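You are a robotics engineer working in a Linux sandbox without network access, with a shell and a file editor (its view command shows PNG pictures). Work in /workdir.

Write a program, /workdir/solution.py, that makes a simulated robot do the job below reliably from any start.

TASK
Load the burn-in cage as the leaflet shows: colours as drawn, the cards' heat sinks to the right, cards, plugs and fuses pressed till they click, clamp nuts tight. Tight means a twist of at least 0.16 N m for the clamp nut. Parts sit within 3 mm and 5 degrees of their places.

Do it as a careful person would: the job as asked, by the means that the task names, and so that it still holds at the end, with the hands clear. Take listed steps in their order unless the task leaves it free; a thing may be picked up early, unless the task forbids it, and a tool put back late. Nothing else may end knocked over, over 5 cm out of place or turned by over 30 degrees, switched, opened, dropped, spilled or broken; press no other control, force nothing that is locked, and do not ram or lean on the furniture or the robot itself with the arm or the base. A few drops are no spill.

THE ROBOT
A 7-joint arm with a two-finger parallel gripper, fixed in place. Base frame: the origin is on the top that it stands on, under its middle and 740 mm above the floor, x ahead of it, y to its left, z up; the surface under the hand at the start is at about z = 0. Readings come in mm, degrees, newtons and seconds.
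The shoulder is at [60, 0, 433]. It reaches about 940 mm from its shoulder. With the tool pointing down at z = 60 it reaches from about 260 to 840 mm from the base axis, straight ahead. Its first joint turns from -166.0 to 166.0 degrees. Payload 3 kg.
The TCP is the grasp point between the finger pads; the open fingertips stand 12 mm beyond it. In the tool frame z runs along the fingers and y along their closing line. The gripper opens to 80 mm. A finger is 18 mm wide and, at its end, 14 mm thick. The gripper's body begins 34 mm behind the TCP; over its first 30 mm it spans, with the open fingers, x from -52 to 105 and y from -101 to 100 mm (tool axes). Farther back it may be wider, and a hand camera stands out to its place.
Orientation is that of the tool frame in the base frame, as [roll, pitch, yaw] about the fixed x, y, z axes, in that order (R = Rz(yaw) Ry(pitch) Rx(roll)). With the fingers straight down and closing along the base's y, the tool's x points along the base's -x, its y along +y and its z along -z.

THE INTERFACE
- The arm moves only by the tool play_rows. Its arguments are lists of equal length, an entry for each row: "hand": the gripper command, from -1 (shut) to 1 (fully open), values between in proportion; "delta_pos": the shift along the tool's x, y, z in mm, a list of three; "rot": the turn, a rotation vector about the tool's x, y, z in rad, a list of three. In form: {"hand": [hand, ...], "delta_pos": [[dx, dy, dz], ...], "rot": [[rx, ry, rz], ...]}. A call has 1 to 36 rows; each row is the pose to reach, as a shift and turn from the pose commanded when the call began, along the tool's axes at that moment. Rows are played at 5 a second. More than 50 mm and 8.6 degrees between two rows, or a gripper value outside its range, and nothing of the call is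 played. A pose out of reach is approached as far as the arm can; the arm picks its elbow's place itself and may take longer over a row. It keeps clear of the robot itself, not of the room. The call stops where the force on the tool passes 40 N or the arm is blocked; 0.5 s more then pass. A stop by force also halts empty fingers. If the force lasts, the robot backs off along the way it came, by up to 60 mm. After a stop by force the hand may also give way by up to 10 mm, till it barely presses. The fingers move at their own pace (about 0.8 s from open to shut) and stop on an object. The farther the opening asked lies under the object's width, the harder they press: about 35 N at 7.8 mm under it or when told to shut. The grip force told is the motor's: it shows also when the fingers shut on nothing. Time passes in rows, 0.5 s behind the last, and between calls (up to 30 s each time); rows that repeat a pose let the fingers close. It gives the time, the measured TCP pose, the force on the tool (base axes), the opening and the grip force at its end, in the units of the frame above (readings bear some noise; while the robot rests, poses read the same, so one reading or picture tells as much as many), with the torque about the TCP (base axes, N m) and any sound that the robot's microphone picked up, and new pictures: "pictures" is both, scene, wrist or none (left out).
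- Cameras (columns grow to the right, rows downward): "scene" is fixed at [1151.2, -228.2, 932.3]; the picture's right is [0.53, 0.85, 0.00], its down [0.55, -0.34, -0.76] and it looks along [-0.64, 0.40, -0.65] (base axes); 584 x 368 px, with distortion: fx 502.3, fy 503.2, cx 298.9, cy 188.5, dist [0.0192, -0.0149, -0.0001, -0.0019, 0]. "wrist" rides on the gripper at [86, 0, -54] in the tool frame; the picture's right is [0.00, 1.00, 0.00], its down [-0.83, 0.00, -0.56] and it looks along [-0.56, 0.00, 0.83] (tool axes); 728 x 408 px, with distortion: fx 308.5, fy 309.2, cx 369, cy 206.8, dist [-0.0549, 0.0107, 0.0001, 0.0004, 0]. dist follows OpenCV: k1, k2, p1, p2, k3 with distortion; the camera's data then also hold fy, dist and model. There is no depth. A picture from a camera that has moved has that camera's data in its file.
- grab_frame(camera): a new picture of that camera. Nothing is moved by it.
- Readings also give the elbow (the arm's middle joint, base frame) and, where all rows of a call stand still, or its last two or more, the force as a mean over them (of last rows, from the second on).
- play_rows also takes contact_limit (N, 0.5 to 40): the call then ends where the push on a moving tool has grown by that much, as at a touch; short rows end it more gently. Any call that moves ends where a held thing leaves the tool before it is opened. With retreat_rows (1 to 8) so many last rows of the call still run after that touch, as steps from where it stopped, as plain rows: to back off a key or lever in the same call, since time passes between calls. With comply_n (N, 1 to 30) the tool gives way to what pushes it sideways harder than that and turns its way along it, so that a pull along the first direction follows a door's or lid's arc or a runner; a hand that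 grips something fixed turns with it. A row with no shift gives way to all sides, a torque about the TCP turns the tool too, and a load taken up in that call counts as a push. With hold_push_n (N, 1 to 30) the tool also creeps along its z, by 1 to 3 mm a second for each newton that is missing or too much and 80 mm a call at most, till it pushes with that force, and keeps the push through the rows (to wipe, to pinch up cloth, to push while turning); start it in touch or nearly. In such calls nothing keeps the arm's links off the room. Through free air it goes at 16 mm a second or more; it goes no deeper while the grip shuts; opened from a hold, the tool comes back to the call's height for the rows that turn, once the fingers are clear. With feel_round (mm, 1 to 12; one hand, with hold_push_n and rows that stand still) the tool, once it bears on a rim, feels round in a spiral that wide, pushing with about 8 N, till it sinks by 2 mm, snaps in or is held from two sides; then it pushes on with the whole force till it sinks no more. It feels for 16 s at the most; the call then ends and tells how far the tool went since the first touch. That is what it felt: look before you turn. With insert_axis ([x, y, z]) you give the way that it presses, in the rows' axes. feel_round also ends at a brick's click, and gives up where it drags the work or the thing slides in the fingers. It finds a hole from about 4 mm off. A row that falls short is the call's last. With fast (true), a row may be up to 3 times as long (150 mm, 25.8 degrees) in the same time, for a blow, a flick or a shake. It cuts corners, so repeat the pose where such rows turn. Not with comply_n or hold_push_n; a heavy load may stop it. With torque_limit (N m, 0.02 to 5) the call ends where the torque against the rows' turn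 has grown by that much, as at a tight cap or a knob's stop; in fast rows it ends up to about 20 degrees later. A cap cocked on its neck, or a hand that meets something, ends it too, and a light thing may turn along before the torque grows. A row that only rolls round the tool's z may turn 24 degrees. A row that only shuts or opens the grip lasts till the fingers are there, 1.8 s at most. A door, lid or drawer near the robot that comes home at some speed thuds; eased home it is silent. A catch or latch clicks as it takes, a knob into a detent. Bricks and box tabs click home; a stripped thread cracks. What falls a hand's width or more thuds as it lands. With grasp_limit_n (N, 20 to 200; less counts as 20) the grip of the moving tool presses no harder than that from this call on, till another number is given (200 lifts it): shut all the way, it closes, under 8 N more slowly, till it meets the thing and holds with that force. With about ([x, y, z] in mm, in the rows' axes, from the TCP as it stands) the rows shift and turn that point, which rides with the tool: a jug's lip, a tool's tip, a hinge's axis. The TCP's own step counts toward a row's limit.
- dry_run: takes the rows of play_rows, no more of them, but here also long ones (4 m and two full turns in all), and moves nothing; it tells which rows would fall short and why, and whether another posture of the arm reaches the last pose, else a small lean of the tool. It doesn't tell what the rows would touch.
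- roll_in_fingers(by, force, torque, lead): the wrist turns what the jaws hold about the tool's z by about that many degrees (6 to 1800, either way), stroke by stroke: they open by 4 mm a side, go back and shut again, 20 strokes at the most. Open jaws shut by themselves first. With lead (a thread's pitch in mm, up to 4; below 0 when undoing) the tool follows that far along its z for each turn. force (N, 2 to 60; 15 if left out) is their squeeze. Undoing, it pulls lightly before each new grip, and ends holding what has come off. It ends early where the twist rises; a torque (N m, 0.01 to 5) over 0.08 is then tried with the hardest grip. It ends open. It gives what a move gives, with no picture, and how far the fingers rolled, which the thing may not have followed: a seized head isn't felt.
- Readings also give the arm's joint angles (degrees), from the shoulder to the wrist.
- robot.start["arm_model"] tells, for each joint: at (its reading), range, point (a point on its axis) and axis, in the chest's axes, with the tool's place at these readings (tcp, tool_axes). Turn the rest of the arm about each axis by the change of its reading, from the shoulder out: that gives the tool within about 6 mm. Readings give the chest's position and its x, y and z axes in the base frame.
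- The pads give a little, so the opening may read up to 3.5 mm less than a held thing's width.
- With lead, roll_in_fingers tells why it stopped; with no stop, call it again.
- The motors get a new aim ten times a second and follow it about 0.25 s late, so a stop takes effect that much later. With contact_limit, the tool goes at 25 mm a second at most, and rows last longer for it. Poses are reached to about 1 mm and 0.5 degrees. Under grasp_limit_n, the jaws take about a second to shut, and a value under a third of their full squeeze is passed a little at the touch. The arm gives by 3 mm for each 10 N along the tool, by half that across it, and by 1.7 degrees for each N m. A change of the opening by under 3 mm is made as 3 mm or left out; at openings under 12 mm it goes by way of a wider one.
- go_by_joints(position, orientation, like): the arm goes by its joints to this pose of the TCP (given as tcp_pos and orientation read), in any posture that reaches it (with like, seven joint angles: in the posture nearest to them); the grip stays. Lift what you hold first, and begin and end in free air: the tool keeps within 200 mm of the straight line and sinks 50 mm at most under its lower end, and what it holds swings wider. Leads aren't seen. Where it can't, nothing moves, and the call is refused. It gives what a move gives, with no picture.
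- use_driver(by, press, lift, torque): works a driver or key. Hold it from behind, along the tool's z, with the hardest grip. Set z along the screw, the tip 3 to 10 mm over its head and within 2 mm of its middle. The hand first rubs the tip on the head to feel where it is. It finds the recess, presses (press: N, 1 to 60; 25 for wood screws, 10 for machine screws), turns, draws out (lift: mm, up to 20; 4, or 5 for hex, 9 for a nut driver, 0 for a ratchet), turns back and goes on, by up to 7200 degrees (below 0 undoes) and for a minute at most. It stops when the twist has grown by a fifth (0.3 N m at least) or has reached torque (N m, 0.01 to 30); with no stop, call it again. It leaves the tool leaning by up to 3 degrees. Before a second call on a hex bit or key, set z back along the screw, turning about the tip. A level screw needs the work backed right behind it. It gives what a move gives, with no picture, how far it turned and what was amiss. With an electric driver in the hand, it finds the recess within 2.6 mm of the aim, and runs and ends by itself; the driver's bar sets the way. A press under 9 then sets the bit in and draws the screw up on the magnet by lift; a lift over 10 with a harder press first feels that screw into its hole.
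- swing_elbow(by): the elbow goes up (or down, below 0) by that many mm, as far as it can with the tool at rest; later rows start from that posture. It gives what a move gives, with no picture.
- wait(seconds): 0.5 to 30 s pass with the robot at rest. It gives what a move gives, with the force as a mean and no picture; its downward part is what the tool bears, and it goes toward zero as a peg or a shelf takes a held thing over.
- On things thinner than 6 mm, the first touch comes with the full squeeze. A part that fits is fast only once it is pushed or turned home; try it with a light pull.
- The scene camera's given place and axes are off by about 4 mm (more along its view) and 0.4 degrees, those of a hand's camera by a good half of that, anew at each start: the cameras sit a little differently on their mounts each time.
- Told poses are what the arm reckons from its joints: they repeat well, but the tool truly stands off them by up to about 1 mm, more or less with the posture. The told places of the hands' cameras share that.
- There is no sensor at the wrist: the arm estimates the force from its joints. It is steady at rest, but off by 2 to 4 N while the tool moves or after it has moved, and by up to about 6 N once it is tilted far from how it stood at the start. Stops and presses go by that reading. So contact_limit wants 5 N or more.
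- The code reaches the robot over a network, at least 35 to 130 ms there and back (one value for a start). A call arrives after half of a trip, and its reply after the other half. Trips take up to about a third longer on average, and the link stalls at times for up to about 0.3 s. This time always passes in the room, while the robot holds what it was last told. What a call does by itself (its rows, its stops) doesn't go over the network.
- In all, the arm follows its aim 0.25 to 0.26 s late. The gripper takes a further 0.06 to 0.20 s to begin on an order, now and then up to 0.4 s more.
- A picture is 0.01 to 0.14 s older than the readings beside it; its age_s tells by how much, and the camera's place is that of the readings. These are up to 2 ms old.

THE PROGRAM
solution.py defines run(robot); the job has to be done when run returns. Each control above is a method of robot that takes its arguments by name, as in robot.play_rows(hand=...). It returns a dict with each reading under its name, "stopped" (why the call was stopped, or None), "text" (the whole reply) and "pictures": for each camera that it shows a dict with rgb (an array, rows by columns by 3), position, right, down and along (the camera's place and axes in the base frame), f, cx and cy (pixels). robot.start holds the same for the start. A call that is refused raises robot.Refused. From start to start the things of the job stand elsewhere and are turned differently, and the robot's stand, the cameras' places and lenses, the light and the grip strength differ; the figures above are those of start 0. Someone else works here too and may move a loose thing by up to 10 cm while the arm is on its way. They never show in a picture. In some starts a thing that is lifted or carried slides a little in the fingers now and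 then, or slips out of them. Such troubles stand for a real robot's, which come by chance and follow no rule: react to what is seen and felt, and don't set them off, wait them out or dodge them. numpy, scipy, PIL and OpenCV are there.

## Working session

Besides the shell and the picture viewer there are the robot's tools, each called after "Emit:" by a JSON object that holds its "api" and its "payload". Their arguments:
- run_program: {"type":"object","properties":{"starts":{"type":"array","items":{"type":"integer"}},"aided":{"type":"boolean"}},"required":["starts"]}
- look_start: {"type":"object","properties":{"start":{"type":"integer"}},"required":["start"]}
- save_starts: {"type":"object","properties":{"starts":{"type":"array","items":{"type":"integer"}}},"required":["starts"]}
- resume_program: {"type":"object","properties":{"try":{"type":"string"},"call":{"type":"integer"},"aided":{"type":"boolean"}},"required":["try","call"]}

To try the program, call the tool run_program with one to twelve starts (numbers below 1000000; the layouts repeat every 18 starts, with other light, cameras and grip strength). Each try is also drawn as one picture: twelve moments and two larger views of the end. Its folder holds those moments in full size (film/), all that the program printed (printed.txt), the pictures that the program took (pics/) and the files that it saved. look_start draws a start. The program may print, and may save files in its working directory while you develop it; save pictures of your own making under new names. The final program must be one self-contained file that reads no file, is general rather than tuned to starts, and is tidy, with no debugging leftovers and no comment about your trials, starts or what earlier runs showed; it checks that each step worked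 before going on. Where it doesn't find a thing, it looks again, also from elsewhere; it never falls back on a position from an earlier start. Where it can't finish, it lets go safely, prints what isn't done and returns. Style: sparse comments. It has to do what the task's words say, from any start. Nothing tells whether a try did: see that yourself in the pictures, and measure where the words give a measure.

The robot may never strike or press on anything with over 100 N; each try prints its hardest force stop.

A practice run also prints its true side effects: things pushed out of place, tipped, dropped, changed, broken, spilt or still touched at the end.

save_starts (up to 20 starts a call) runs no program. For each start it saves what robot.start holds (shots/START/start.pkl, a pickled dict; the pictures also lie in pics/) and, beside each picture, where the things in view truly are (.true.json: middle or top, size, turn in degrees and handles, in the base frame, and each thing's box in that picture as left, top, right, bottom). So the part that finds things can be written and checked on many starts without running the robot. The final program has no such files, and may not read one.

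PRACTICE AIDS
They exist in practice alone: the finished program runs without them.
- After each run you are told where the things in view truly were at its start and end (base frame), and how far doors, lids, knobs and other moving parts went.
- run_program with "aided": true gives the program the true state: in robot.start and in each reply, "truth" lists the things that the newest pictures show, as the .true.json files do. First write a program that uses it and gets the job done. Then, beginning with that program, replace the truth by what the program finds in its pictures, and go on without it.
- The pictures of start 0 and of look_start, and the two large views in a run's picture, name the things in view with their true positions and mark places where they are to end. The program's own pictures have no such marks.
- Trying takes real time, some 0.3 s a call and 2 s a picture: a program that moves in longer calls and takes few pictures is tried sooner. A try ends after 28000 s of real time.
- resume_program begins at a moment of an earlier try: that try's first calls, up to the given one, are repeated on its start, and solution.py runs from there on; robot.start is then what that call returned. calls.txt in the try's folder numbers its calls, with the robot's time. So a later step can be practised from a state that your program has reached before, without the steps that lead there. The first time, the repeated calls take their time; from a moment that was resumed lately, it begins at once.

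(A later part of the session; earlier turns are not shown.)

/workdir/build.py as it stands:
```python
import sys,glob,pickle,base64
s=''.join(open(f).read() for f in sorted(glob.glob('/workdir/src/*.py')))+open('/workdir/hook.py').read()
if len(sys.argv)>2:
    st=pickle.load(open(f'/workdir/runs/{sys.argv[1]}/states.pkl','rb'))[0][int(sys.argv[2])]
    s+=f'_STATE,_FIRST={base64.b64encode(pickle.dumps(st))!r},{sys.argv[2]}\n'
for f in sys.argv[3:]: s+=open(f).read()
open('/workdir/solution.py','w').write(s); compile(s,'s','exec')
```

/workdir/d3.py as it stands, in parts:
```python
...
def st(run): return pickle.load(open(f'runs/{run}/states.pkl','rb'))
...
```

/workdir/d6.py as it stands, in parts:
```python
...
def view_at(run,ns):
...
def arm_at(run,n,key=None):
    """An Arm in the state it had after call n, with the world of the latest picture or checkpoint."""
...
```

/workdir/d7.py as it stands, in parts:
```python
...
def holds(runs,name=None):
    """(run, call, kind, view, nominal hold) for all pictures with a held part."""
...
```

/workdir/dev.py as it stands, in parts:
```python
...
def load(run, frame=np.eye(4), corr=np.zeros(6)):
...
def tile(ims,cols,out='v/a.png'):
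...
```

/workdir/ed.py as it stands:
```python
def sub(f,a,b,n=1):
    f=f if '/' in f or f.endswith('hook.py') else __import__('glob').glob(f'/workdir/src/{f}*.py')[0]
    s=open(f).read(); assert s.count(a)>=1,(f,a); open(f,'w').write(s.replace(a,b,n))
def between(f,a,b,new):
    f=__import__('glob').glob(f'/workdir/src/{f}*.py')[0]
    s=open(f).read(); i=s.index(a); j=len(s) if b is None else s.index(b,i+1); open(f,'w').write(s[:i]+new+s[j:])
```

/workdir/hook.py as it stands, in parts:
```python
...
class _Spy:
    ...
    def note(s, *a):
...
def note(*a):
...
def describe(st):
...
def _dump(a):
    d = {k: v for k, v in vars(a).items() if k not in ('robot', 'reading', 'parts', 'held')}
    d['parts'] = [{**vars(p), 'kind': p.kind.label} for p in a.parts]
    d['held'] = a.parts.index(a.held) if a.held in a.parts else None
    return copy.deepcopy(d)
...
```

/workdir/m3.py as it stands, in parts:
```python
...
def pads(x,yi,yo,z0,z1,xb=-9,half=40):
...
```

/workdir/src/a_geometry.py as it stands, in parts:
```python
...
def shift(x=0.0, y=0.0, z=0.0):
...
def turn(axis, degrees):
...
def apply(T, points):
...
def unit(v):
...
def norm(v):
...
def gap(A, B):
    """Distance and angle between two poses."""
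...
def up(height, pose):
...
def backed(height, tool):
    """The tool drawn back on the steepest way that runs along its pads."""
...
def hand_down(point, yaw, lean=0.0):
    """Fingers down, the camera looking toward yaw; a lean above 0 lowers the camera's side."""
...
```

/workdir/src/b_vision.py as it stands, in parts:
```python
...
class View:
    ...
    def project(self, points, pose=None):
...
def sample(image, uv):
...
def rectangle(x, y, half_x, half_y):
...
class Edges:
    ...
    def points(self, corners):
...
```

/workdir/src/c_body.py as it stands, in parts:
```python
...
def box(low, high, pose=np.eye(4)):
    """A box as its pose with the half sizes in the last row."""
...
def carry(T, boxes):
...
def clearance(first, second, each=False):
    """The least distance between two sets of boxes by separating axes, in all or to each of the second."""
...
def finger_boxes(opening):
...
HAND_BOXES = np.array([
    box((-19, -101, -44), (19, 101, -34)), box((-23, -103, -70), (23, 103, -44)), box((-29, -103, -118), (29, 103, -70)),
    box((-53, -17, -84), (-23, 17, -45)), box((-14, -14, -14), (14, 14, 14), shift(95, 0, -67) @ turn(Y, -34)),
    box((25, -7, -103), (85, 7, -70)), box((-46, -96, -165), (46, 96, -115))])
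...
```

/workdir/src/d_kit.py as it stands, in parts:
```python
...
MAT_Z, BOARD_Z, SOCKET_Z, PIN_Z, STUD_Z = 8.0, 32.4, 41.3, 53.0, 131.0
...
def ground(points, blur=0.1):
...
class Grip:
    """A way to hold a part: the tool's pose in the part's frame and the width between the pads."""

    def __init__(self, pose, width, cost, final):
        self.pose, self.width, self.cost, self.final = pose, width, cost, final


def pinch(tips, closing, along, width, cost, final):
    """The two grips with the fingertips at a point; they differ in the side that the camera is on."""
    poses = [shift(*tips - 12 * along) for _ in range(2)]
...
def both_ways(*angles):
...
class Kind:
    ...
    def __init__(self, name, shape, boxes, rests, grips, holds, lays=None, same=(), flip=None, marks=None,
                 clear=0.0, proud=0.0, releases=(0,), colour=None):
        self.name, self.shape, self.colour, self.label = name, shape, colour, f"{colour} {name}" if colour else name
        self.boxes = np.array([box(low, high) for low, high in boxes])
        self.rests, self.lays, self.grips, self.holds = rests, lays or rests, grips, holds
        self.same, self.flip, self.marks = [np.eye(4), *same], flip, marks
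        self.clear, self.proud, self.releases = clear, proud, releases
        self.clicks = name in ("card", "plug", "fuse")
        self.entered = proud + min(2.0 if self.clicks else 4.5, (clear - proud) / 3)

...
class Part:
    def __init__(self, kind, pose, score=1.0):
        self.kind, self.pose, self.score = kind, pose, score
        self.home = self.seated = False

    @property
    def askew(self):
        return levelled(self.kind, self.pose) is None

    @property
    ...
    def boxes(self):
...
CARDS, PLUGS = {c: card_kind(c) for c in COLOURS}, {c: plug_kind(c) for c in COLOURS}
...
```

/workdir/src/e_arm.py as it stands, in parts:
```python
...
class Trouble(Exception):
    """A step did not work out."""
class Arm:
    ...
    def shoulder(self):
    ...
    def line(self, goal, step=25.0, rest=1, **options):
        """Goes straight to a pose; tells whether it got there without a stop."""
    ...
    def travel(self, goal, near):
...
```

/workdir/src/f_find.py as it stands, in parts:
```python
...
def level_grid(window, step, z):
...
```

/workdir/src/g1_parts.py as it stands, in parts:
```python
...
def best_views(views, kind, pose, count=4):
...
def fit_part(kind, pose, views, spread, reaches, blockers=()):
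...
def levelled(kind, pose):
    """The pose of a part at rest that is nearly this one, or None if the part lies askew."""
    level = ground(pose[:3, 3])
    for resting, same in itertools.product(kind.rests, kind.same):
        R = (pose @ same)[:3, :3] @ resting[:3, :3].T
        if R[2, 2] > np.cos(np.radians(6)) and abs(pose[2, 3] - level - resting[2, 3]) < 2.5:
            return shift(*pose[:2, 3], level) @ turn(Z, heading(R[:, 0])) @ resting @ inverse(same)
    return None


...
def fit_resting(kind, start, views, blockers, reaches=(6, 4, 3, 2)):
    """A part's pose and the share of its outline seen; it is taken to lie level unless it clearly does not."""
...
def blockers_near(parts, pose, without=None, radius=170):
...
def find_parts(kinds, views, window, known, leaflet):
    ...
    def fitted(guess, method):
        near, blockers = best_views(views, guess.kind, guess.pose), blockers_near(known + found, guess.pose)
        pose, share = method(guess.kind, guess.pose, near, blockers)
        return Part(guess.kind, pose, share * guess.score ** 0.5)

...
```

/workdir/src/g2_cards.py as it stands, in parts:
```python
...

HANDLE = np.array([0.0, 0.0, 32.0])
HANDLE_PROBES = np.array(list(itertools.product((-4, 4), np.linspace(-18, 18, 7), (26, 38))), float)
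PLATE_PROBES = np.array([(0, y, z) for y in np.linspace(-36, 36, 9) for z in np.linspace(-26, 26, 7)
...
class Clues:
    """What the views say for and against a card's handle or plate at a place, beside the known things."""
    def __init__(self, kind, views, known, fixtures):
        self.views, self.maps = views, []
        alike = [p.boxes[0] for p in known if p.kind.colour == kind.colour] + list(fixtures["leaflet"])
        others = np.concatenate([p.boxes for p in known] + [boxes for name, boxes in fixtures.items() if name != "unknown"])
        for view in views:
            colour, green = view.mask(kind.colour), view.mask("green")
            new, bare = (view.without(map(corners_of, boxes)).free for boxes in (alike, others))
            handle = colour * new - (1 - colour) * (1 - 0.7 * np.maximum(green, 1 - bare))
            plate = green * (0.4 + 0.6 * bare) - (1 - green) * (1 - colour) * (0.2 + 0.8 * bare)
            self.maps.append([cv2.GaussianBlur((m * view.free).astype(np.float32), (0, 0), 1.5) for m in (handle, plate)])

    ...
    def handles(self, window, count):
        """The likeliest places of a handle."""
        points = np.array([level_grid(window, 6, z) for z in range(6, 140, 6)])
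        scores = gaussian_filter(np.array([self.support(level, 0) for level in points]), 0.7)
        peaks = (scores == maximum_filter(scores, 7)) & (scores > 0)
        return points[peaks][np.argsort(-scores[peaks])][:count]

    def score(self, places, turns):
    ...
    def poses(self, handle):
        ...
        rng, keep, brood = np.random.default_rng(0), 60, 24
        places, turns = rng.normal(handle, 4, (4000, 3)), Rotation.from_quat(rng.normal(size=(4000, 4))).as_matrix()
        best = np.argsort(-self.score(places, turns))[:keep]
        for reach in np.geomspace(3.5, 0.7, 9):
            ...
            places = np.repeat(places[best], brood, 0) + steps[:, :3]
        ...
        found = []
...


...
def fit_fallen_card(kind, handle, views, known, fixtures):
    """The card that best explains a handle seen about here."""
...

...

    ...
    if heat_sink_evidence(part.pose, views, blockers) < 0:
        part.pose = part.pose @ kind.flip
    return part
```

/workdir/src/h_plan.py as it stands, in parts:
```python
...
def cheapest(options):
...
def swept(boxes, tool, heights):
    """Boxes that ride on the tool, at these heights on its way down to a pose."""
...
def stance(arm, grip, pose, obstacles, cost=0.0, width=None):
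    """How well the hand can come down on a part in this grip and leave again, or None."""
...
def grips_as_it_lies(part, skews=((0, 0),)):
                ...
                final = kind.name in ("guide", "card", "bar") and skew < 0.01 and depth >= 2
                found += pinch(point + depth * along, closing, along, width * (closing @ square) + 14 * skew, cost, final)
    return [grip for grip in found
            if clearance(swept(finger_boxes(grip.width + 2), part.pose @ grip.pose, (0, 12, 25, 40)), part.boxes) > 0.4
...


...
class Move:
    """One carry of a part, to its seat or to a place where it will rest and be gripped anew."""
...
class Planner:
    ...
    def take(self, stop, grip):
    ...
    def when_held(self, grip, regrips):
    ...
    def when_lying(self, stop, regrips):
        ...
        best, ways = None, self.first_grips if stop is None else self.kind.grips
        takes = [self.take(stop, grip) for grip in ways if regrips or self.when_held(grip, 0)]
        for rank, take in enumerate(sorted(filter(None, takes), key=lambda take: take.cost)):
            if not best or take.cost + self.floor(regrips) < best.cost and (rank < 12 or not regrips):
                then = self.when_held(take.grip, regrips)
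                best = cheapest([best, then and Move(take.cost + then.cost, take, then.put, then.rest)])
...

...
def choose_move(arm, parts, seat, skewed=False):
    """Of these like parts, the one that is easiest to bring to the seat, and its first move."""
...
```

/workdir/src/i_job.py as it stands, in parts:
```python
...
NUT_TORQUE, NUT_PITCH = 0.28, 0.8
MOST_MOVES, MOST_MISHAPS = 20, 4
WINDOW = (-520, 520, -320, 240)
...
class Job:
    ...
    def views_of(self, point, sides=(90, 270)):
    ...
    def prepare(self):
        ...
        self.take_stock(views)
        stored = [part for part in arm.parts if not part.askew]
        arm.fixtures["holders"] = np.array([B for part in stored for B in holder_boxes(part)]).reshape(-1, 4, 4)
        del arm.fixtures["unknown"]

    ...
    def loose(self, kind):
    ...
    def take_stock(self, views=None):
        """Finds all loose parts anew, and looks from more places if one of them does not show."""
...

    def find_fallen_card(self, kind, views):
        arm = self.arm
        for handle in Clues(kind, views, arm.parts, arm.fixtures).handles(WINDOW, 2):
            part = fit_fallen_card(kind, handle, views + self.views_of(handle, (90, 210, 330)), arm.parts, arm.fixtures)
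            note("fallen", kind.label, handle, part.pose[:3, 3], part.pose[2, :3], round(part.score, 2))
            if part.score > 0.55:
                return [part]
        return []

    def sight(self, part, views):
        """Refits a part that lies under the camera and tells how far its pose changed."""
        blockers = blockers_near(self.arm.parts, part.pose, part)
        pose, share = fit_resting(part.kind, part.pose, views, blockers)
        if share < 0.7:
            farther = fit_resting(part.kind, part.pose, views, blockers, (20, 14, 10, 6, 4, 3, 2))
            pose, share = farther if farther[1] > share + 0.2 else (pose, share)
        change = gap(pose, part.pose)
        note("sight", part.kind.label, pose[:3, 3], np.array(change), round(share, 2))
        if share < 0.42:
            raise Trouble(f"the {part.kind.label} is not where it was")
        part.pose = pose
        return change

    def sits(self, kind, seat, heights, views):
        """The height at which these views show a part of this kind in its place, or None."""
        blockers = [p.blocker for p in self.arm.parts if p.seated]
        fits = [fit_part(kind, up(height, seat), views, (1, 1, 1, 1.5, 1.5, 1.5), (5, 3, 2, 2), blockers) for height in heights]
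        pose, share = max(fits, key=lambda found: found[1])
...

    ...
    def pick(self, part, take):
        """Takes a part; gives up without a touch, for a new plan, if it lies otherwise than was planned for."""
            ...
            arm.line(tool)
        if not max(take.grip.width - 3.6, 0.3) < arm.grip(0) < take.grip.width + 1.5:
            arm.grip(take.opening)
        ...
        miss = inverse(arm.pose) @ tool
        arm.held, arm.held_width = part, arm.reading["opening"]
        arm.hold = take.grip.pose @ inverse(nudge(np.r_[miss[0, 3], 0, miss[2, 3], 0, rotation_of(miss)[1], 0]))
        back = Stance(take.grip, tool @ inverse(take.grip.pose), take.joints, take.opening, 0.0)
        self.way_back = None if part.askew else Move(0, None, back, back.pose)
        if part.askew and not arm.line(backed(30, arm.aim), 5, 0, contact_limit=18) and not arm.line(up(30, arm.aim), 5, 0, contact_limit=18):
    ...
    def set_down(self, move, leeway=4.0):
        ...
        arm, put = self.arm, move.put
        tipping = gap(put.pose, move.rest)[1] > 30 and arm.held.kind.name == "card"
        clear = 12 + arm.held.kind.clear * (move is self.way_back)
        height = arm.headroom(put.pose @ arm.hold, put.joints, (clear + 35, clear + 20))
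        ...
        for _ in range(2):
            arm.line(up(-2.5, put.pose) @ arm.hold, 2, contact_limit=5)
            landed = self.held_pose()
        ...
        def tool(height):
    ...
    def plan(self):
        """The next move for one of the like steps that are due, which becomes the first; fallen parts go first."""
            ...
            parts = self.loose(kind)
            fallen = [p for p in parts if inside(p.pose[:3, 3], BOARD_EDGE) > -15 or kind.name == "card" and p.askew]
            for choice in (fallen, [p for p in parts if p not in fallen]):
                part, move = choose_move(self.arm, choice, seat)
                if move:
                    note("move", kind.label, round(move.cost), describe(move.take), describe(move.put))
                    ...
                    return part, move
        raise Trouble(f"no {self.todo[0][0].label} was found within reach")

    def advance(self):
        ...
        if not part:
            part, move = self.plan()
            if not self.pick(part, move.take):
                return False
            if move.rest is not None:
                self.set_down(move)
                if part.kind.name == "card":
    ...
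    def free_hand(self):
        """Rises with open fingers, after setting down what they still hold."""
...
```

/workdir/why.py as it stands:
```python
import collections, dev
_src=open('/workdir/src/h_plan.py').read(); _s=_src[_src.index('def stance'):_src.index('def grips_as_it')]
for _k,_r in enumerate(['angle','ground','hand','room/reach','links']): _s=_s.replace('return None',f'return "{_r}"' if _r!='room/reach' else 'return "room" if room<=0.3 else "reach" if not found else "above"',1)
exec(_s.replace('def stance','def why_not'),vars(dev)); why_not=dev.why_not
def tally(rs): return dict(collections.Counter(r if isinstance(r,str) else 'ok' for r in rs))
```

```bash
cd /workdir && cp -r src src_bak3 && cat > /tmp/e.py <<'EOF'
from ed import *
sub('d','''    """A way to hold a part: the tool's pose in the part's frame and the width between the pads."""

    def __init__(self, pose, width, cost, final):
        self.pose, self.width, self.cost, self.final = pose, width, cost, final
''','''    """A way to hold a part: the tool's pose in the part's frame and the width between the pads.

    final: fit to set the part in. settled: what the grip becomes if the closing pads turn the part.
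    """

    def __init__(self, pose, width, cost, final):
        self.pose, self.width, self.cost, self.final, self.settled = pose, width, cost, final, self
''')
sub('d','''    def __init__(self, kind, pose, score=1.0):
        self.kind, self.pose, self.score = kind, pose, score
        self.home = self.seated = False

    @property
    def askew(self):
        return levelled(self.kind, self.pose) is None
''','''    def __init__(self, kind, pose, score=1.0, views=()):
        self.kind, self.pose, self.score, self.views = kind, pose, score, list(views)
        self.home = self.seated = False

    @property
    def askew(self):
        return levelled(self.kind, self.pose) is None

    @property
    def upright(self):
        return self.pose[2, 2] > 0.99 and not self.askew
''')
sub('d','''self.rests, self.lays, self.grips, self.holds = rests, lays or rests, grips, holds''','''self.rests, self.lays, self.grips, self.holds = rests, lays or rests, grips, holds''')
sub('g1','''itertools.product(kind.rests, kind.same):
        R =''','''itertools.product(kind.rests + kind.lays, kind.same):
        R =''')
sub('g1','''        return Part(guess.kind, pose, share * guess.score ** 0.5)''','''        return Part(guess.kind, pose, share * guess.score ** 0.5, near)''')
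sub('h','''                found += pinch(point + depth * along, closing, along, width * (closing @ square) + 14 * skew, cost, final)
''','''                squaring = shift(*point) @ turn(unit(np.cross(closing, square)), np.degrees(np.arcsin(skew))) @ shift(*np.negative(point))
                for grip in pinch(point + depth * along, closing, along, width * (closing @ square) + 14 * skew, cost, final):
                    grip.settled = Grip(squaring @ grip.pose, width, cost, final)
                    found.append(grip)
''')
sub('h','''then = self.when_held(take.grip, regrips)''','''then = self.when_held(take.grip.settled, regrips)''')
sub('h','''for grip in ways if regrips or self.when_held(grip, 0)]''','''for grip in ways if regrips or self.when_held(grip.settled, 0)]''')
sub('i','''if not part.askew]
        arm.fixtures["holders"]''','''if part.upright]
        arm.fixtures["holders"]''')
between('i','    def find_fallen_card','    def sits','''    def find_fallen_card(self, kind, views):
        arm, found = self.arm, []
        for handle in Clues(kind, views, arm.parts, arm.fixtures).handles(WINDOW, 3):
            found.append(fit_fallen_card(kind, handle, views + self.views_of(handle, (90, 210, 330)), arm.parts, arm.fixtures))
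            note("fallen", kind.label, handle, found[-1].pose[:3, 3], found[-1].pose[2, :3], round(found[-1].score, 2))
            if found[-1].score > 0.58:
                break
        return [part for part in sorted(found, key=lambda part: -part.score)[:1] if part.score > 0.48]

    def sight(self, part, views):
        """Refits a part that lies under the camera and tells how far its pose changed."""
        blockers = blockers_near(self.arm.parts, part.pose, part)
        pose, share = fit_resting(part.kind, part.pose, views + part.views * part.askew, blockers)
        if part.askew:
            share = fit_part(part.kind, pose, views, (0.3,) * 6, (2,), blockers)[1]
        if share < 0.7:
            farther = fit_resting(part.kind, part.pose, views, blockers, (20, 14, 10, 6, 4, 3, 2))
            if farther[1] > share + 0.2:
                (pose, share), part.views = farther, []
        change = gap(pose, part.pose)
        note("sight", part.kind.label, pose[:3, 3], np.array(change), round(share, 2))
        if share < 0.42:
            raise Trouble(f"the {part.kind.label} is not where it was")
        part.pose = pose
        return change

''')
sub('i','''        if not max(take.grip.width - 3.6, 0.3) < arm.grip(0) < take.grip.width + 1.5:''','''        if not max(take.grip.settled.width - 3.6, 0.3) < arm.grip(0) < take.grip.width + 1.5:''')
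sub('i','''        arm.held, arm.held_width = part, arm.reading["opening"]
        arm.hold = take.grip.pose @''','''        arm.held, arm.held_width, part.views = part, min(arm.reading["opening"], take.grip.settled.width), []
        arm.hold = take.grip.settled.pose @''')
sub('i','''        self.way_back = None if part.askew else Move(0, None, back, back.pose)''','''        self.way_back = None if part.askew or take.grip.settled.width != take.grip.width else Move(0, None, back, back.pose)''')
sub('i','''        tipping = gap(put.pose, move.rest)[1] > 30 and arm.held.kind.name == "card"
''','''        tipping = arm.held.kind.name == "card" and move is not self.way_back
''')
sub('i','''            arm.line(up(-2.5, put.pose) @ arm.hold, 2, contact_limit=5)''','''            arm.line(up(-2.5 - 8 * tipping, put.pose) @ arm.hold, 2, contact_limit=5)''')
sub('i','''or kind.name == "card" and p.askew]
            for choice in (fallen, [p for p in parts if p not in fallen]):
                part, move = choose_move(self.arm, choice, seat)
''','''or kind.name == "card" and not p.upright]
            for choice, skewed in itertools.product((fallen, [p for p in parts if p not in fallen]), (False, True)):
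                part, move = choose_move(self.arm, choice, seat, skewed)
''')
sub('g2','''        alike = [p.boxes[0] for p in known if p.kind.colour == kind.colour] + list(fixtures["leaflet"])
''','''        alike = [p.boxes[0] for p in known if p.kind.colour == kind.colour] + list(fixtures["leaflet"])
        alike += [MAT_LABEL] * (kind.colour == "yellow")
''')
sub('g2','''HANDLE = np.array([0.0, 0.0, 32.0])
''','''HANDLE, MAT_LABEL = np.array([0.0, 0.0, 32.0]), box((-45, 169, 0), (45, 187, MAT_Z))
''')
sub('g2','''        """The likeliest places of a handle."""''','''        """The likeliest places of a handle: spots of its colour, ranked by how well a whole card suits them."""''')
sub('g2','''        return points[peaks][np.argsort(-scores[peaks])][:count]
''','''        spots = points[peaks][np.argsort(-scores[peaks])][:2 * count]
        return sorted(spots, key=lambda spot: -np.sort(self.score(*self.scatter(spot)))[-10:].mean())[:count]

    @staticmethod
    def scatter(handle):
        rng = np.random.default_rng(0)
        return rng.normal(handle, 4, (4000, 3)), Rotation.from_quat(rng.normal(size=(4000, 4))).as_matrix()
''')
sub('g2','''        places, turns = rng.normal(handle, 4, (4000, 3)), Rotation.from_quat(rng.normal(size=(4000, 4))).as_matrix()
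        best =''','''        places, turns = self.scatter(handle)
        best =''')
sub('g2','''        part.pose = part.pose @ kind.flip
    return part''','''        part.pose = part.pose @ kind.flip
    return Part(kind, fit_resting(kind, part.pose, views, blockers, (3, 2))[0], part.score, views)''')
sub('hook.py','''{**vars(p), 'kind': p.kind.label}''','''{**vars(p), 'kind': p.kind.label, 'views': []}''')
EOF
PYTHONPATH=. python3 /tmp/e.py && python3 build.py && python3 lint.py | grep -v "^unused [a-z0-9_]* in"; cat > d23.py <<'EOF'
from d6 import *
ims=[]
for run in ('015_start90','015_start91','015_start92','015_start99','015_start101','015_start104'):
    cps,b=st(run); ks=[k for k in sorted(b) if k<=min(cps) and 'cage' in b[k][1]['fixtures'] and 'holders' not in b[k][1]['fixtures']][-12:]
    P=np.array([0,178,8.]); V=view_at(run,ks); v=best_views(V,PLUGS['red'],shift(*P),1)[0]
    g=level_grid((-80,80,150,200),.25,8); im=sample(np.clip(v.rgb,0,255),v.project(g))[::-1,:,::-1].astype(np.uint8).copy()
    cv2.rectangle(im,(35*4,13*4),(125*4,31*4),(255,0,255),1); ims.append(im)
tile(ims,2)
EOF
python3 d23.py && echo ok
```

```text
unused globals ['card_kind', 'PIN_Z', 'plug_kind']
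unused attrs []Traceback (most recent call last):
  File "/workdir/d23.py", line 4, in <module>
    cps,b=st(run); ks=[k for k in sorted(b) if k<=min(cps) and 'cage' in b[k][1]['fixtures'] and 'holders' not in b[k][1]['fixtures']][-12:]
                                                  ~~~^^^^^
ValueError: min() iterable argument is empty
```

```bash
cd /workdir && sed -i "s/    cps,b=st(run); ks=/    cps,b=st(run)\n    if not cps: continue\n    ks=/" d23.py && python3 d23.py && echo ok
```

```text
ok
```

View /workdir/v/a.png

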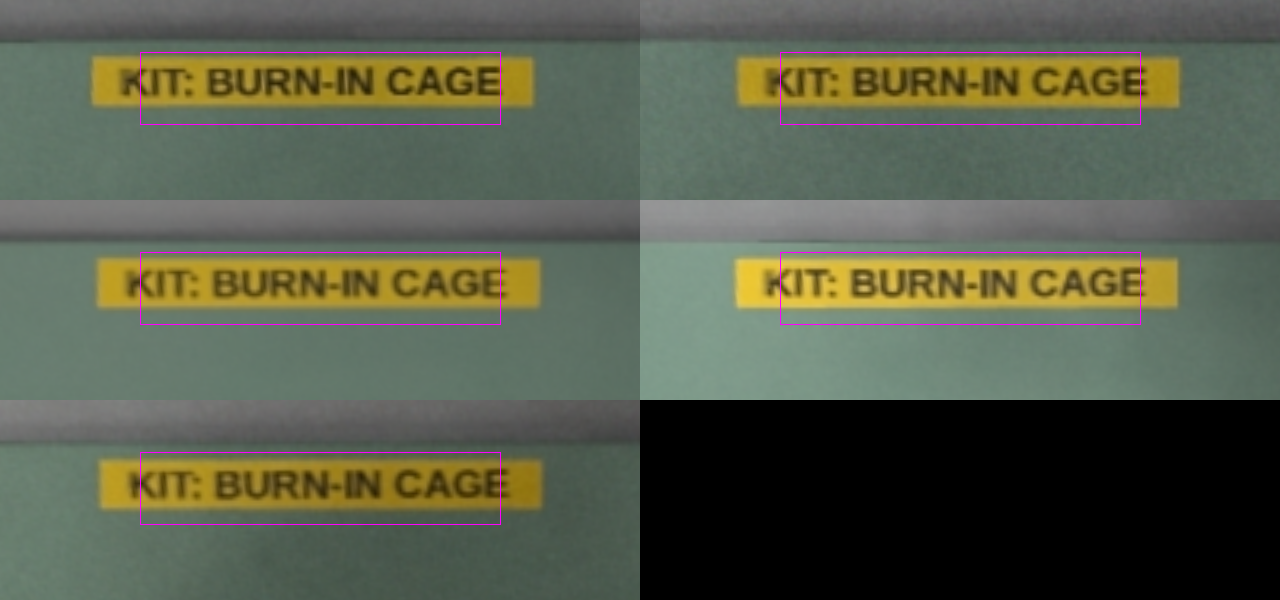

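```bash
cd /workdir && cat > /tmp/e.py <<'EOF'
from ed import *
sub('g2','box((-45, 169, 0), (45, 187, MAT_Z))','box((-58, 171, 0), (58, 188, MAT_Z))')
s=open('src/h_plan.py').read()
s+='''

def way_to_shove(arm, part):
    """A level stroke of the shut fingers that pushes a part toward more room and better reach, or None."""
    obstacles, options = arm.obstacles(without=part), []
    spot = apply(part.pose, part.kind.holds[0][0])
    spot[2] = max(spot[2] - 3, ground(spot) + 5)
    for bearing, yaw, lean in itertools.product(range(0, 360, 30), range(0, 360, 45), both_ways(30)):
        way, grip = apply(turn(Z, bearing), X), Grip(hand_down(spot, yaw, lean) @ shift(z=-12), 0, 0, False)
        start = next(d for d in range(-10, -300, -5)
                     if clearance(swept(finger_boxes(0), shift(*way * d) @ grip.pose, (0, 30)), part.boxes) > 4)
        stances = list(itertools.takewhile(bool, (stance(arm, grip, shift(*way * (start + d)), obstacles) for d in (0, 20, 40))))
        if len(stances) == 3:
            room = min(clearance(carry(shift(*way * 35), part.boxes), obstacles), 30)
            reach = norm((spot + 35 * way - arm.shoulder[:3, 3])[:2])
            options.append(Move(max(s.cost for s in stances) - room / 2 + abs(reach - 520) / 10, stances[0], stances[-1], None))
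    return cheapest(options)
'''
open('src/h_plan.py','w').write(s)
sub('i','''        raise Trouble(f"no {self.todo[0][0].label} was found within reach")
''','''        return None, None

    def shove(self):
        """Pushes a part that is due but cannot be gripped to another place."""
        arm, kind = self.arm, self.todo[0][0]
        stroke = cheapest(way_to_shove(arm, part) for part in self.loose(kind))
        if not stroke:
            raise Trouble(f"no {kind.label} was found within reach")
        note("shove", describe(stroke.take), describe(stroke.put))
        arm.failures.append(stroke.take.tool)
        arm.grip(0)
        arm.travel(backed(60, stroke.take.tool), stroke.take.joints)
        if arm.line(stroke.take.tool, 5, contact_limit=6):
            arm.line(stroke.put.tool, 4, contact_limit=9)
        self.free_hand()
        self.take_stock()
''')
sub('i','''            part, move = self.plan()
            if not self.pick(part, move.take):
''','''            part, move = self.plan()
            if not move:
                self.shove()
            if not move or not self.pick(part, move.take):
''')
EOF
PYTHONPATH=. python3 /tmp/e.py && python3 build.py && python3 lint.py | grep -v "^unused [a-z0-9_]* in"; cat > ev_shove.py <<'EOF'
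from d21 import *
for run,n,i,seat in pickle.load(open('fallen.pkl','rb')):
    if f'{run[9:]}:{n}' in ('74:213','74:303','81:262'):
        arm=arm_at(run,n); arm.failures=[]; part=arm.parts[i]; t=time.process_time()
        m=way_to_shove(arm,part); print(run,n,part.pose[:3,3],part.pose[2,:3],arm.shoulder[:2,3],m and (m.cost,m.take.tool[:3,3],m.put.tool[:3,3],m.take.tool[2,2]),time.process_time()-t)
EOF
python3 ev_shove.py; time python3 ev_plan.py | cut -c1-110
```

```text
unused globals ['plug_kind', 'PIN_Z', 'card_kind']
unused attrs []
014_start74 213 [-220.75   27.62   34.61] [ 0.91  0.41 -0.1 ] [433.81 364.36] None 1.9587328480000001
014_start74 303 [-298.77  -45.19   34.56] [-0.89  0.28 -0.35] [433.81 364.36] None 2.3368413620000004
014_start81 262 [-167.15   12.15   32.66] [-0.89 -0.38 -0.24] [452.35 320.12] None 2.0874932279999996
start72:125 rc [-242, 14, 62] [-0.1 0.6 0.8] t4 c17 w12 seat
start72:283 bc [-154, 36, 50] [-0.4 0. -0.9] t3 c60 w2 lay
start72:626 yc [-153, 24, 97] [-1.  0.  0.2] t2 c18 w40 seat
start72:933 bc [-166, 36, 41] [-0.8 0.2 -0.5] SKEW t9 c77 w7 lay
start73:423 yc [-318, 34, 54] [ 0.1 -0.4 0.9] t5 c2 w12 seat
start73:579 bc [-204, 109, 18] [-1. -0. -0.1] t7 c71 w40 lay
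start73:917 bc [-287, 131, 15] [-1. 0. -0.] t3 c49 w40 lay
start73:917 rc [-109, -93, 45] [-0.6 -0. -0.8] SKEW t11 c77 w5 lay
start74:132 rc [-234, 18, 61] [-0.2 0.6 0.8] t4 c20 w2 seat
start74:213 yc [-221, 28, 35] [ 0.9 0.4 -0.1] SKEW t4 {'hand': 36, 'ground': 32}
start74:303 bc [-299, -45, 35] [-0.9 0.3 -0.4] SKEW t4 {'reach': 31, 'ground': 41}
start81:124 rc [-262, 24, 60] [ 0.3 -0.7 0.7] t5 c14 w40 seat
start81:262 yc [-167, 12, 33] [-0.9 -0.4 -0.2] SKEW t4 {'ground': 43, 'hand': 55}
start83:288 yc [-315, 35, 53] [-0.4 0.6 0.7] t5 c23 w2 seat
start83:288 rc [-260, -12, 45] [-0.4 0.9 -0. ] t4 c63 w2 lay
start83:397 rc [-220, -13, 52] [-1.  0.2 -0. ] SKEW t9 c103 w42 lay
start86:244 rc [-273, -12, 48] [ 0.1 1. -0. ] t5 c59 w2 lay
start86:298 yc [-296, 20, 48] [-1. -0.1 0.1] t4 c30 w40 seat
start86:298 rc [-261, -18, 46] [-0.3 0.9 -0. ] t5 c52 w12 lay
start86:390 rc [-197, 3, 39] [-0.9 -0.  0.5] t2 c10 w40 seat
start86:495 rc [34, -160, 9] [-1. -0. -0.1] t8 c76 w40 lay
start86:580 rc [132, -155, 5] [ 1. -0.  0.1] t6 c19 w40 seat
start92:255 bc [-286, 132, 14] [1. 0. 0.] t2 c14 w40 seat
real	1m7.076s
user	2m6.534s
sys	0m1.849s
```

```bash
cd /workdir && cat d21.py | head -30; python3 d20.py 014_start74:213:-221:28:35 014_start74:303:-299:-45:35 014_start81:262:-167:12:33 | cut -c1-200
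```

```text
from d17 import *
from why import *
def desc(st):
    T = st.tool; return f"{T[:3,3].round().astype(int).tolist()} yaw{heading(np.cross(T[:3,1],Z)*-1):.0f} lean{np.degrees(np.arcsin(-T[2,0])):.0f}/{np.degrees(np.arcsin(T[2,1])):.0f} w{st.grip.width:.0f}+{st.opening-st.grip.width:.0f} c{st.cost:.1f}"
def case(a):
    run,n,*P=a.split(':'); n=int(n); b=st(run)[1]; arm=arm_at(run,min(k for k in b if k>n)); P=np.array(P,float); arm.failures=[]
    part=min([p for p in arm.parts if p.kind.name=='card'],key=lambda p:norm(p.pose[:3,3]-P))
    cps=st(run)[0]; todo=cps[max(k for k in cps if k<=n)]['todo']
    seat=[s for k,s in todo if k==part.kind.label][0]
    return arm,part,seat
if __name__=='__main__':
  for a in sys.argv[1:]:
    arm,part,seat=case(a); pl=Planner(arm,part,seat); gs=grips_as_it_lies(part); t=time.process_time()
    print(a,part.kind.label,len(gs),{w:tally(why_not(arm,g,part.pose,pl.obstacles) for g in gs if g.width==w) for w in {g.width for g in gs}})
    p,m=choose_move(arm,[part],seat); print('   ',m and (round(m.cost),desc(m.take),desc(m.put),m.rest is None),round(time.process_time()-t))
014_start74 [('yellow card', [[-0.0, -0.22, -0.97, -220.75], [-0.42, 0.88, -0.2, 27.62], [0.91, 0.41, -0.1, 34.61]])] shoulder [433.81 364.36 433.  ]
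014_start74 [('blue card', [[0.03, 0.82, 0.58, -298.77], [0.45, 0.51, -0.74, -45.19], [-0.89, 0.28, -0.35, 34.56]])] shoulder [433.81 364.36 433.  ]
014_start81 [('yellow card', [[-0.24, -0.05, 0.97, -167.15], [-0.38, 0.92, -0.05, 12.15], [-0.89, -0.38, -0.24, 32.66]])] shoulder [452.35 320.12 433.  ]
```

View /workdir/v/a.png

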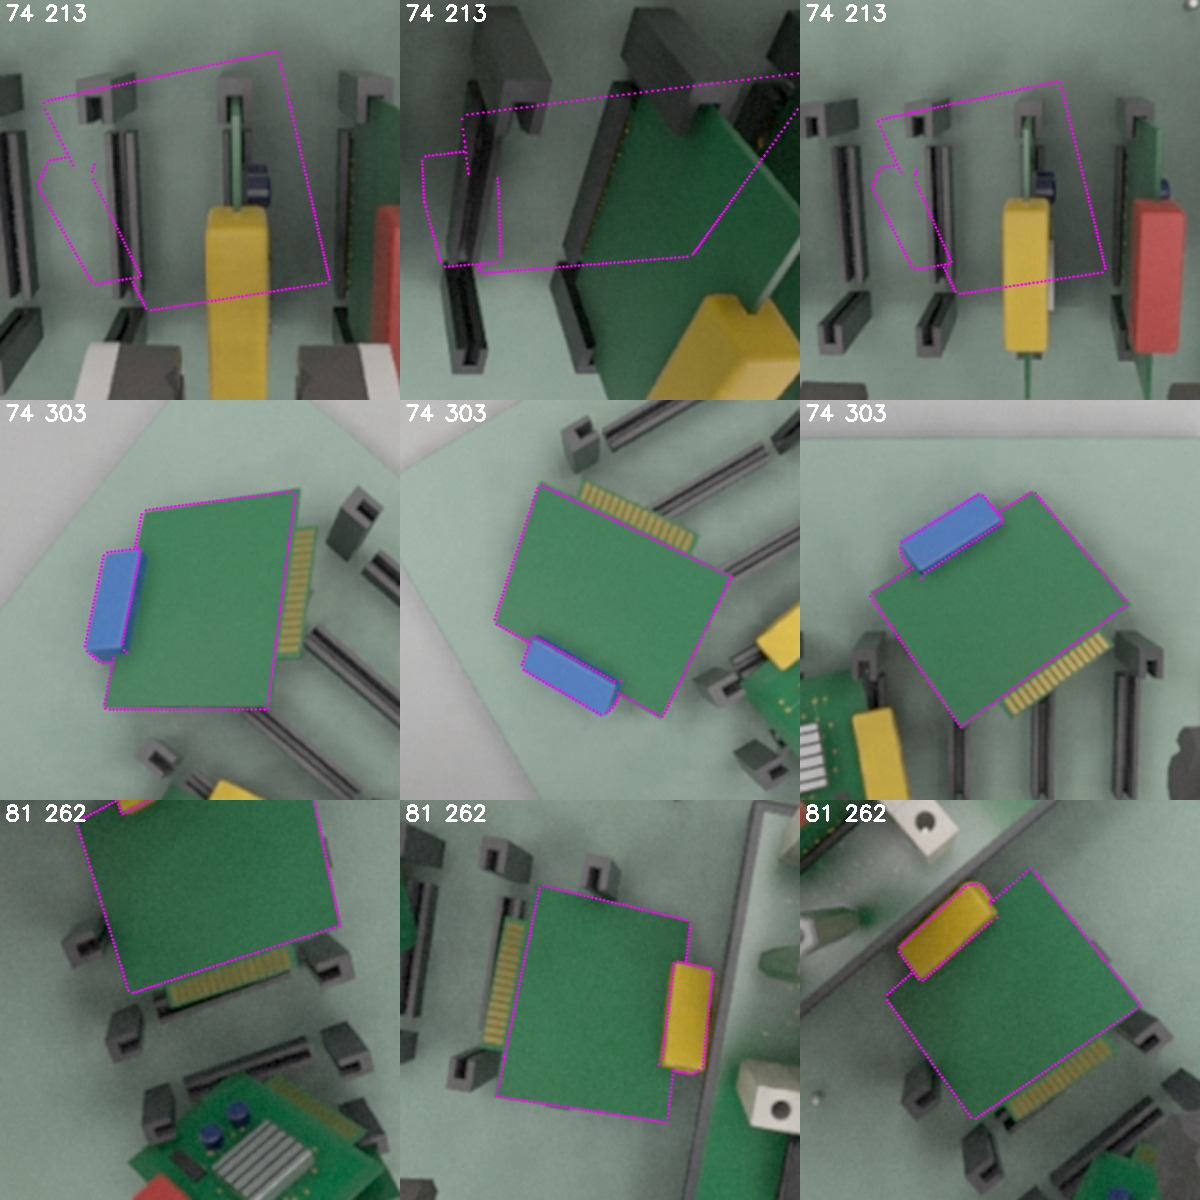

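```bash
cd /workdir && cat > /tmp/e.py <<'EOF'
from ed import *
between('h','def way_to_shove',None,'''def way_to_shove(arm, part):
    """A level stroke of the shut fingers that pushes a part toward more room and better reach, or None."""
    obstacles, options = arm.obstacles(without=part), []
    for B, bearing in itertools.product(part.boxes[:3], range(0, 360, 30)):
        way, spot = apply(turn(Z, bearing), X), np.r_[B[:2, 3], max(B[2, 3] - 4, ground(B[:3, 3]) + 6)]
        room = min(clearance(carry(shift(*way * 30), part.boxes), obstacles), 30)
        reach = norm((spot + 30 * way - arm.shoulder[:3, 3])[:2])
        for yaw, lean in itertools.product(range(0, 360, 45), both_ways(25, 50)):
            grip = Grip(hand_down(spot, yaw, lean) @ shift(z=-12), 0, 0, False)
            fingers = swept(finger_boxes(0), grip.pose, (0, 30))
            start = next(d for d in range(-10, -300, -5) if clearance(carry(shift(*way * d), fingers), part.boxes) > 4)
            stances = list(itertools.takewhile(bool, (stance(arm, grip, shift(*way * (start + d)), obstacles) for d in (0, 18, 36))))
            if len(stances) == 3 and clearance(swept(HAND_BOXES, stances[0].tool, (0, 30)), part.boxes) > 4:
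                options.append(Move(max(s.cost for s in stances) - room / 2 + abs(reach - 520) / 10, stances[0], stances[-1], None))
    return cheapest(options)
''')
EOF
PYTHONPATH=. python3 /tmp/e.py && python3 build.py && python3 ev_shove.py
```

```text
014_start74 213 [-220.75   27.62   34.61] [ 0.91  0.41 -0.1 ] [433.81 364.36] None 7.226058048
014_start74 303 [-298.77  -45.19   34.56] [-0.89  0.28 -0.35] [433.81 364.36] None 9.035142424
014_start81 262 [-167.15   12.15   32.66] [-0.89 -0.38 -0.24] [452.35 320.12] (np.float64(31.600865102242587), array([-118.11,  -39.82,   47.79]), array([-149.28,  -21.82,   47.79]), np.float64(-0.9063077870366499)) 7.481073340999998
```

```bash
cd /workdir && sed -i 's/MOST_MOVES, MOST_MISHAPS = 20, 4/MOST_MOVES, MOST_MISHAPS = 24, 6/' src/i_job.py && python3 build.py
```

```text
(no output)
```

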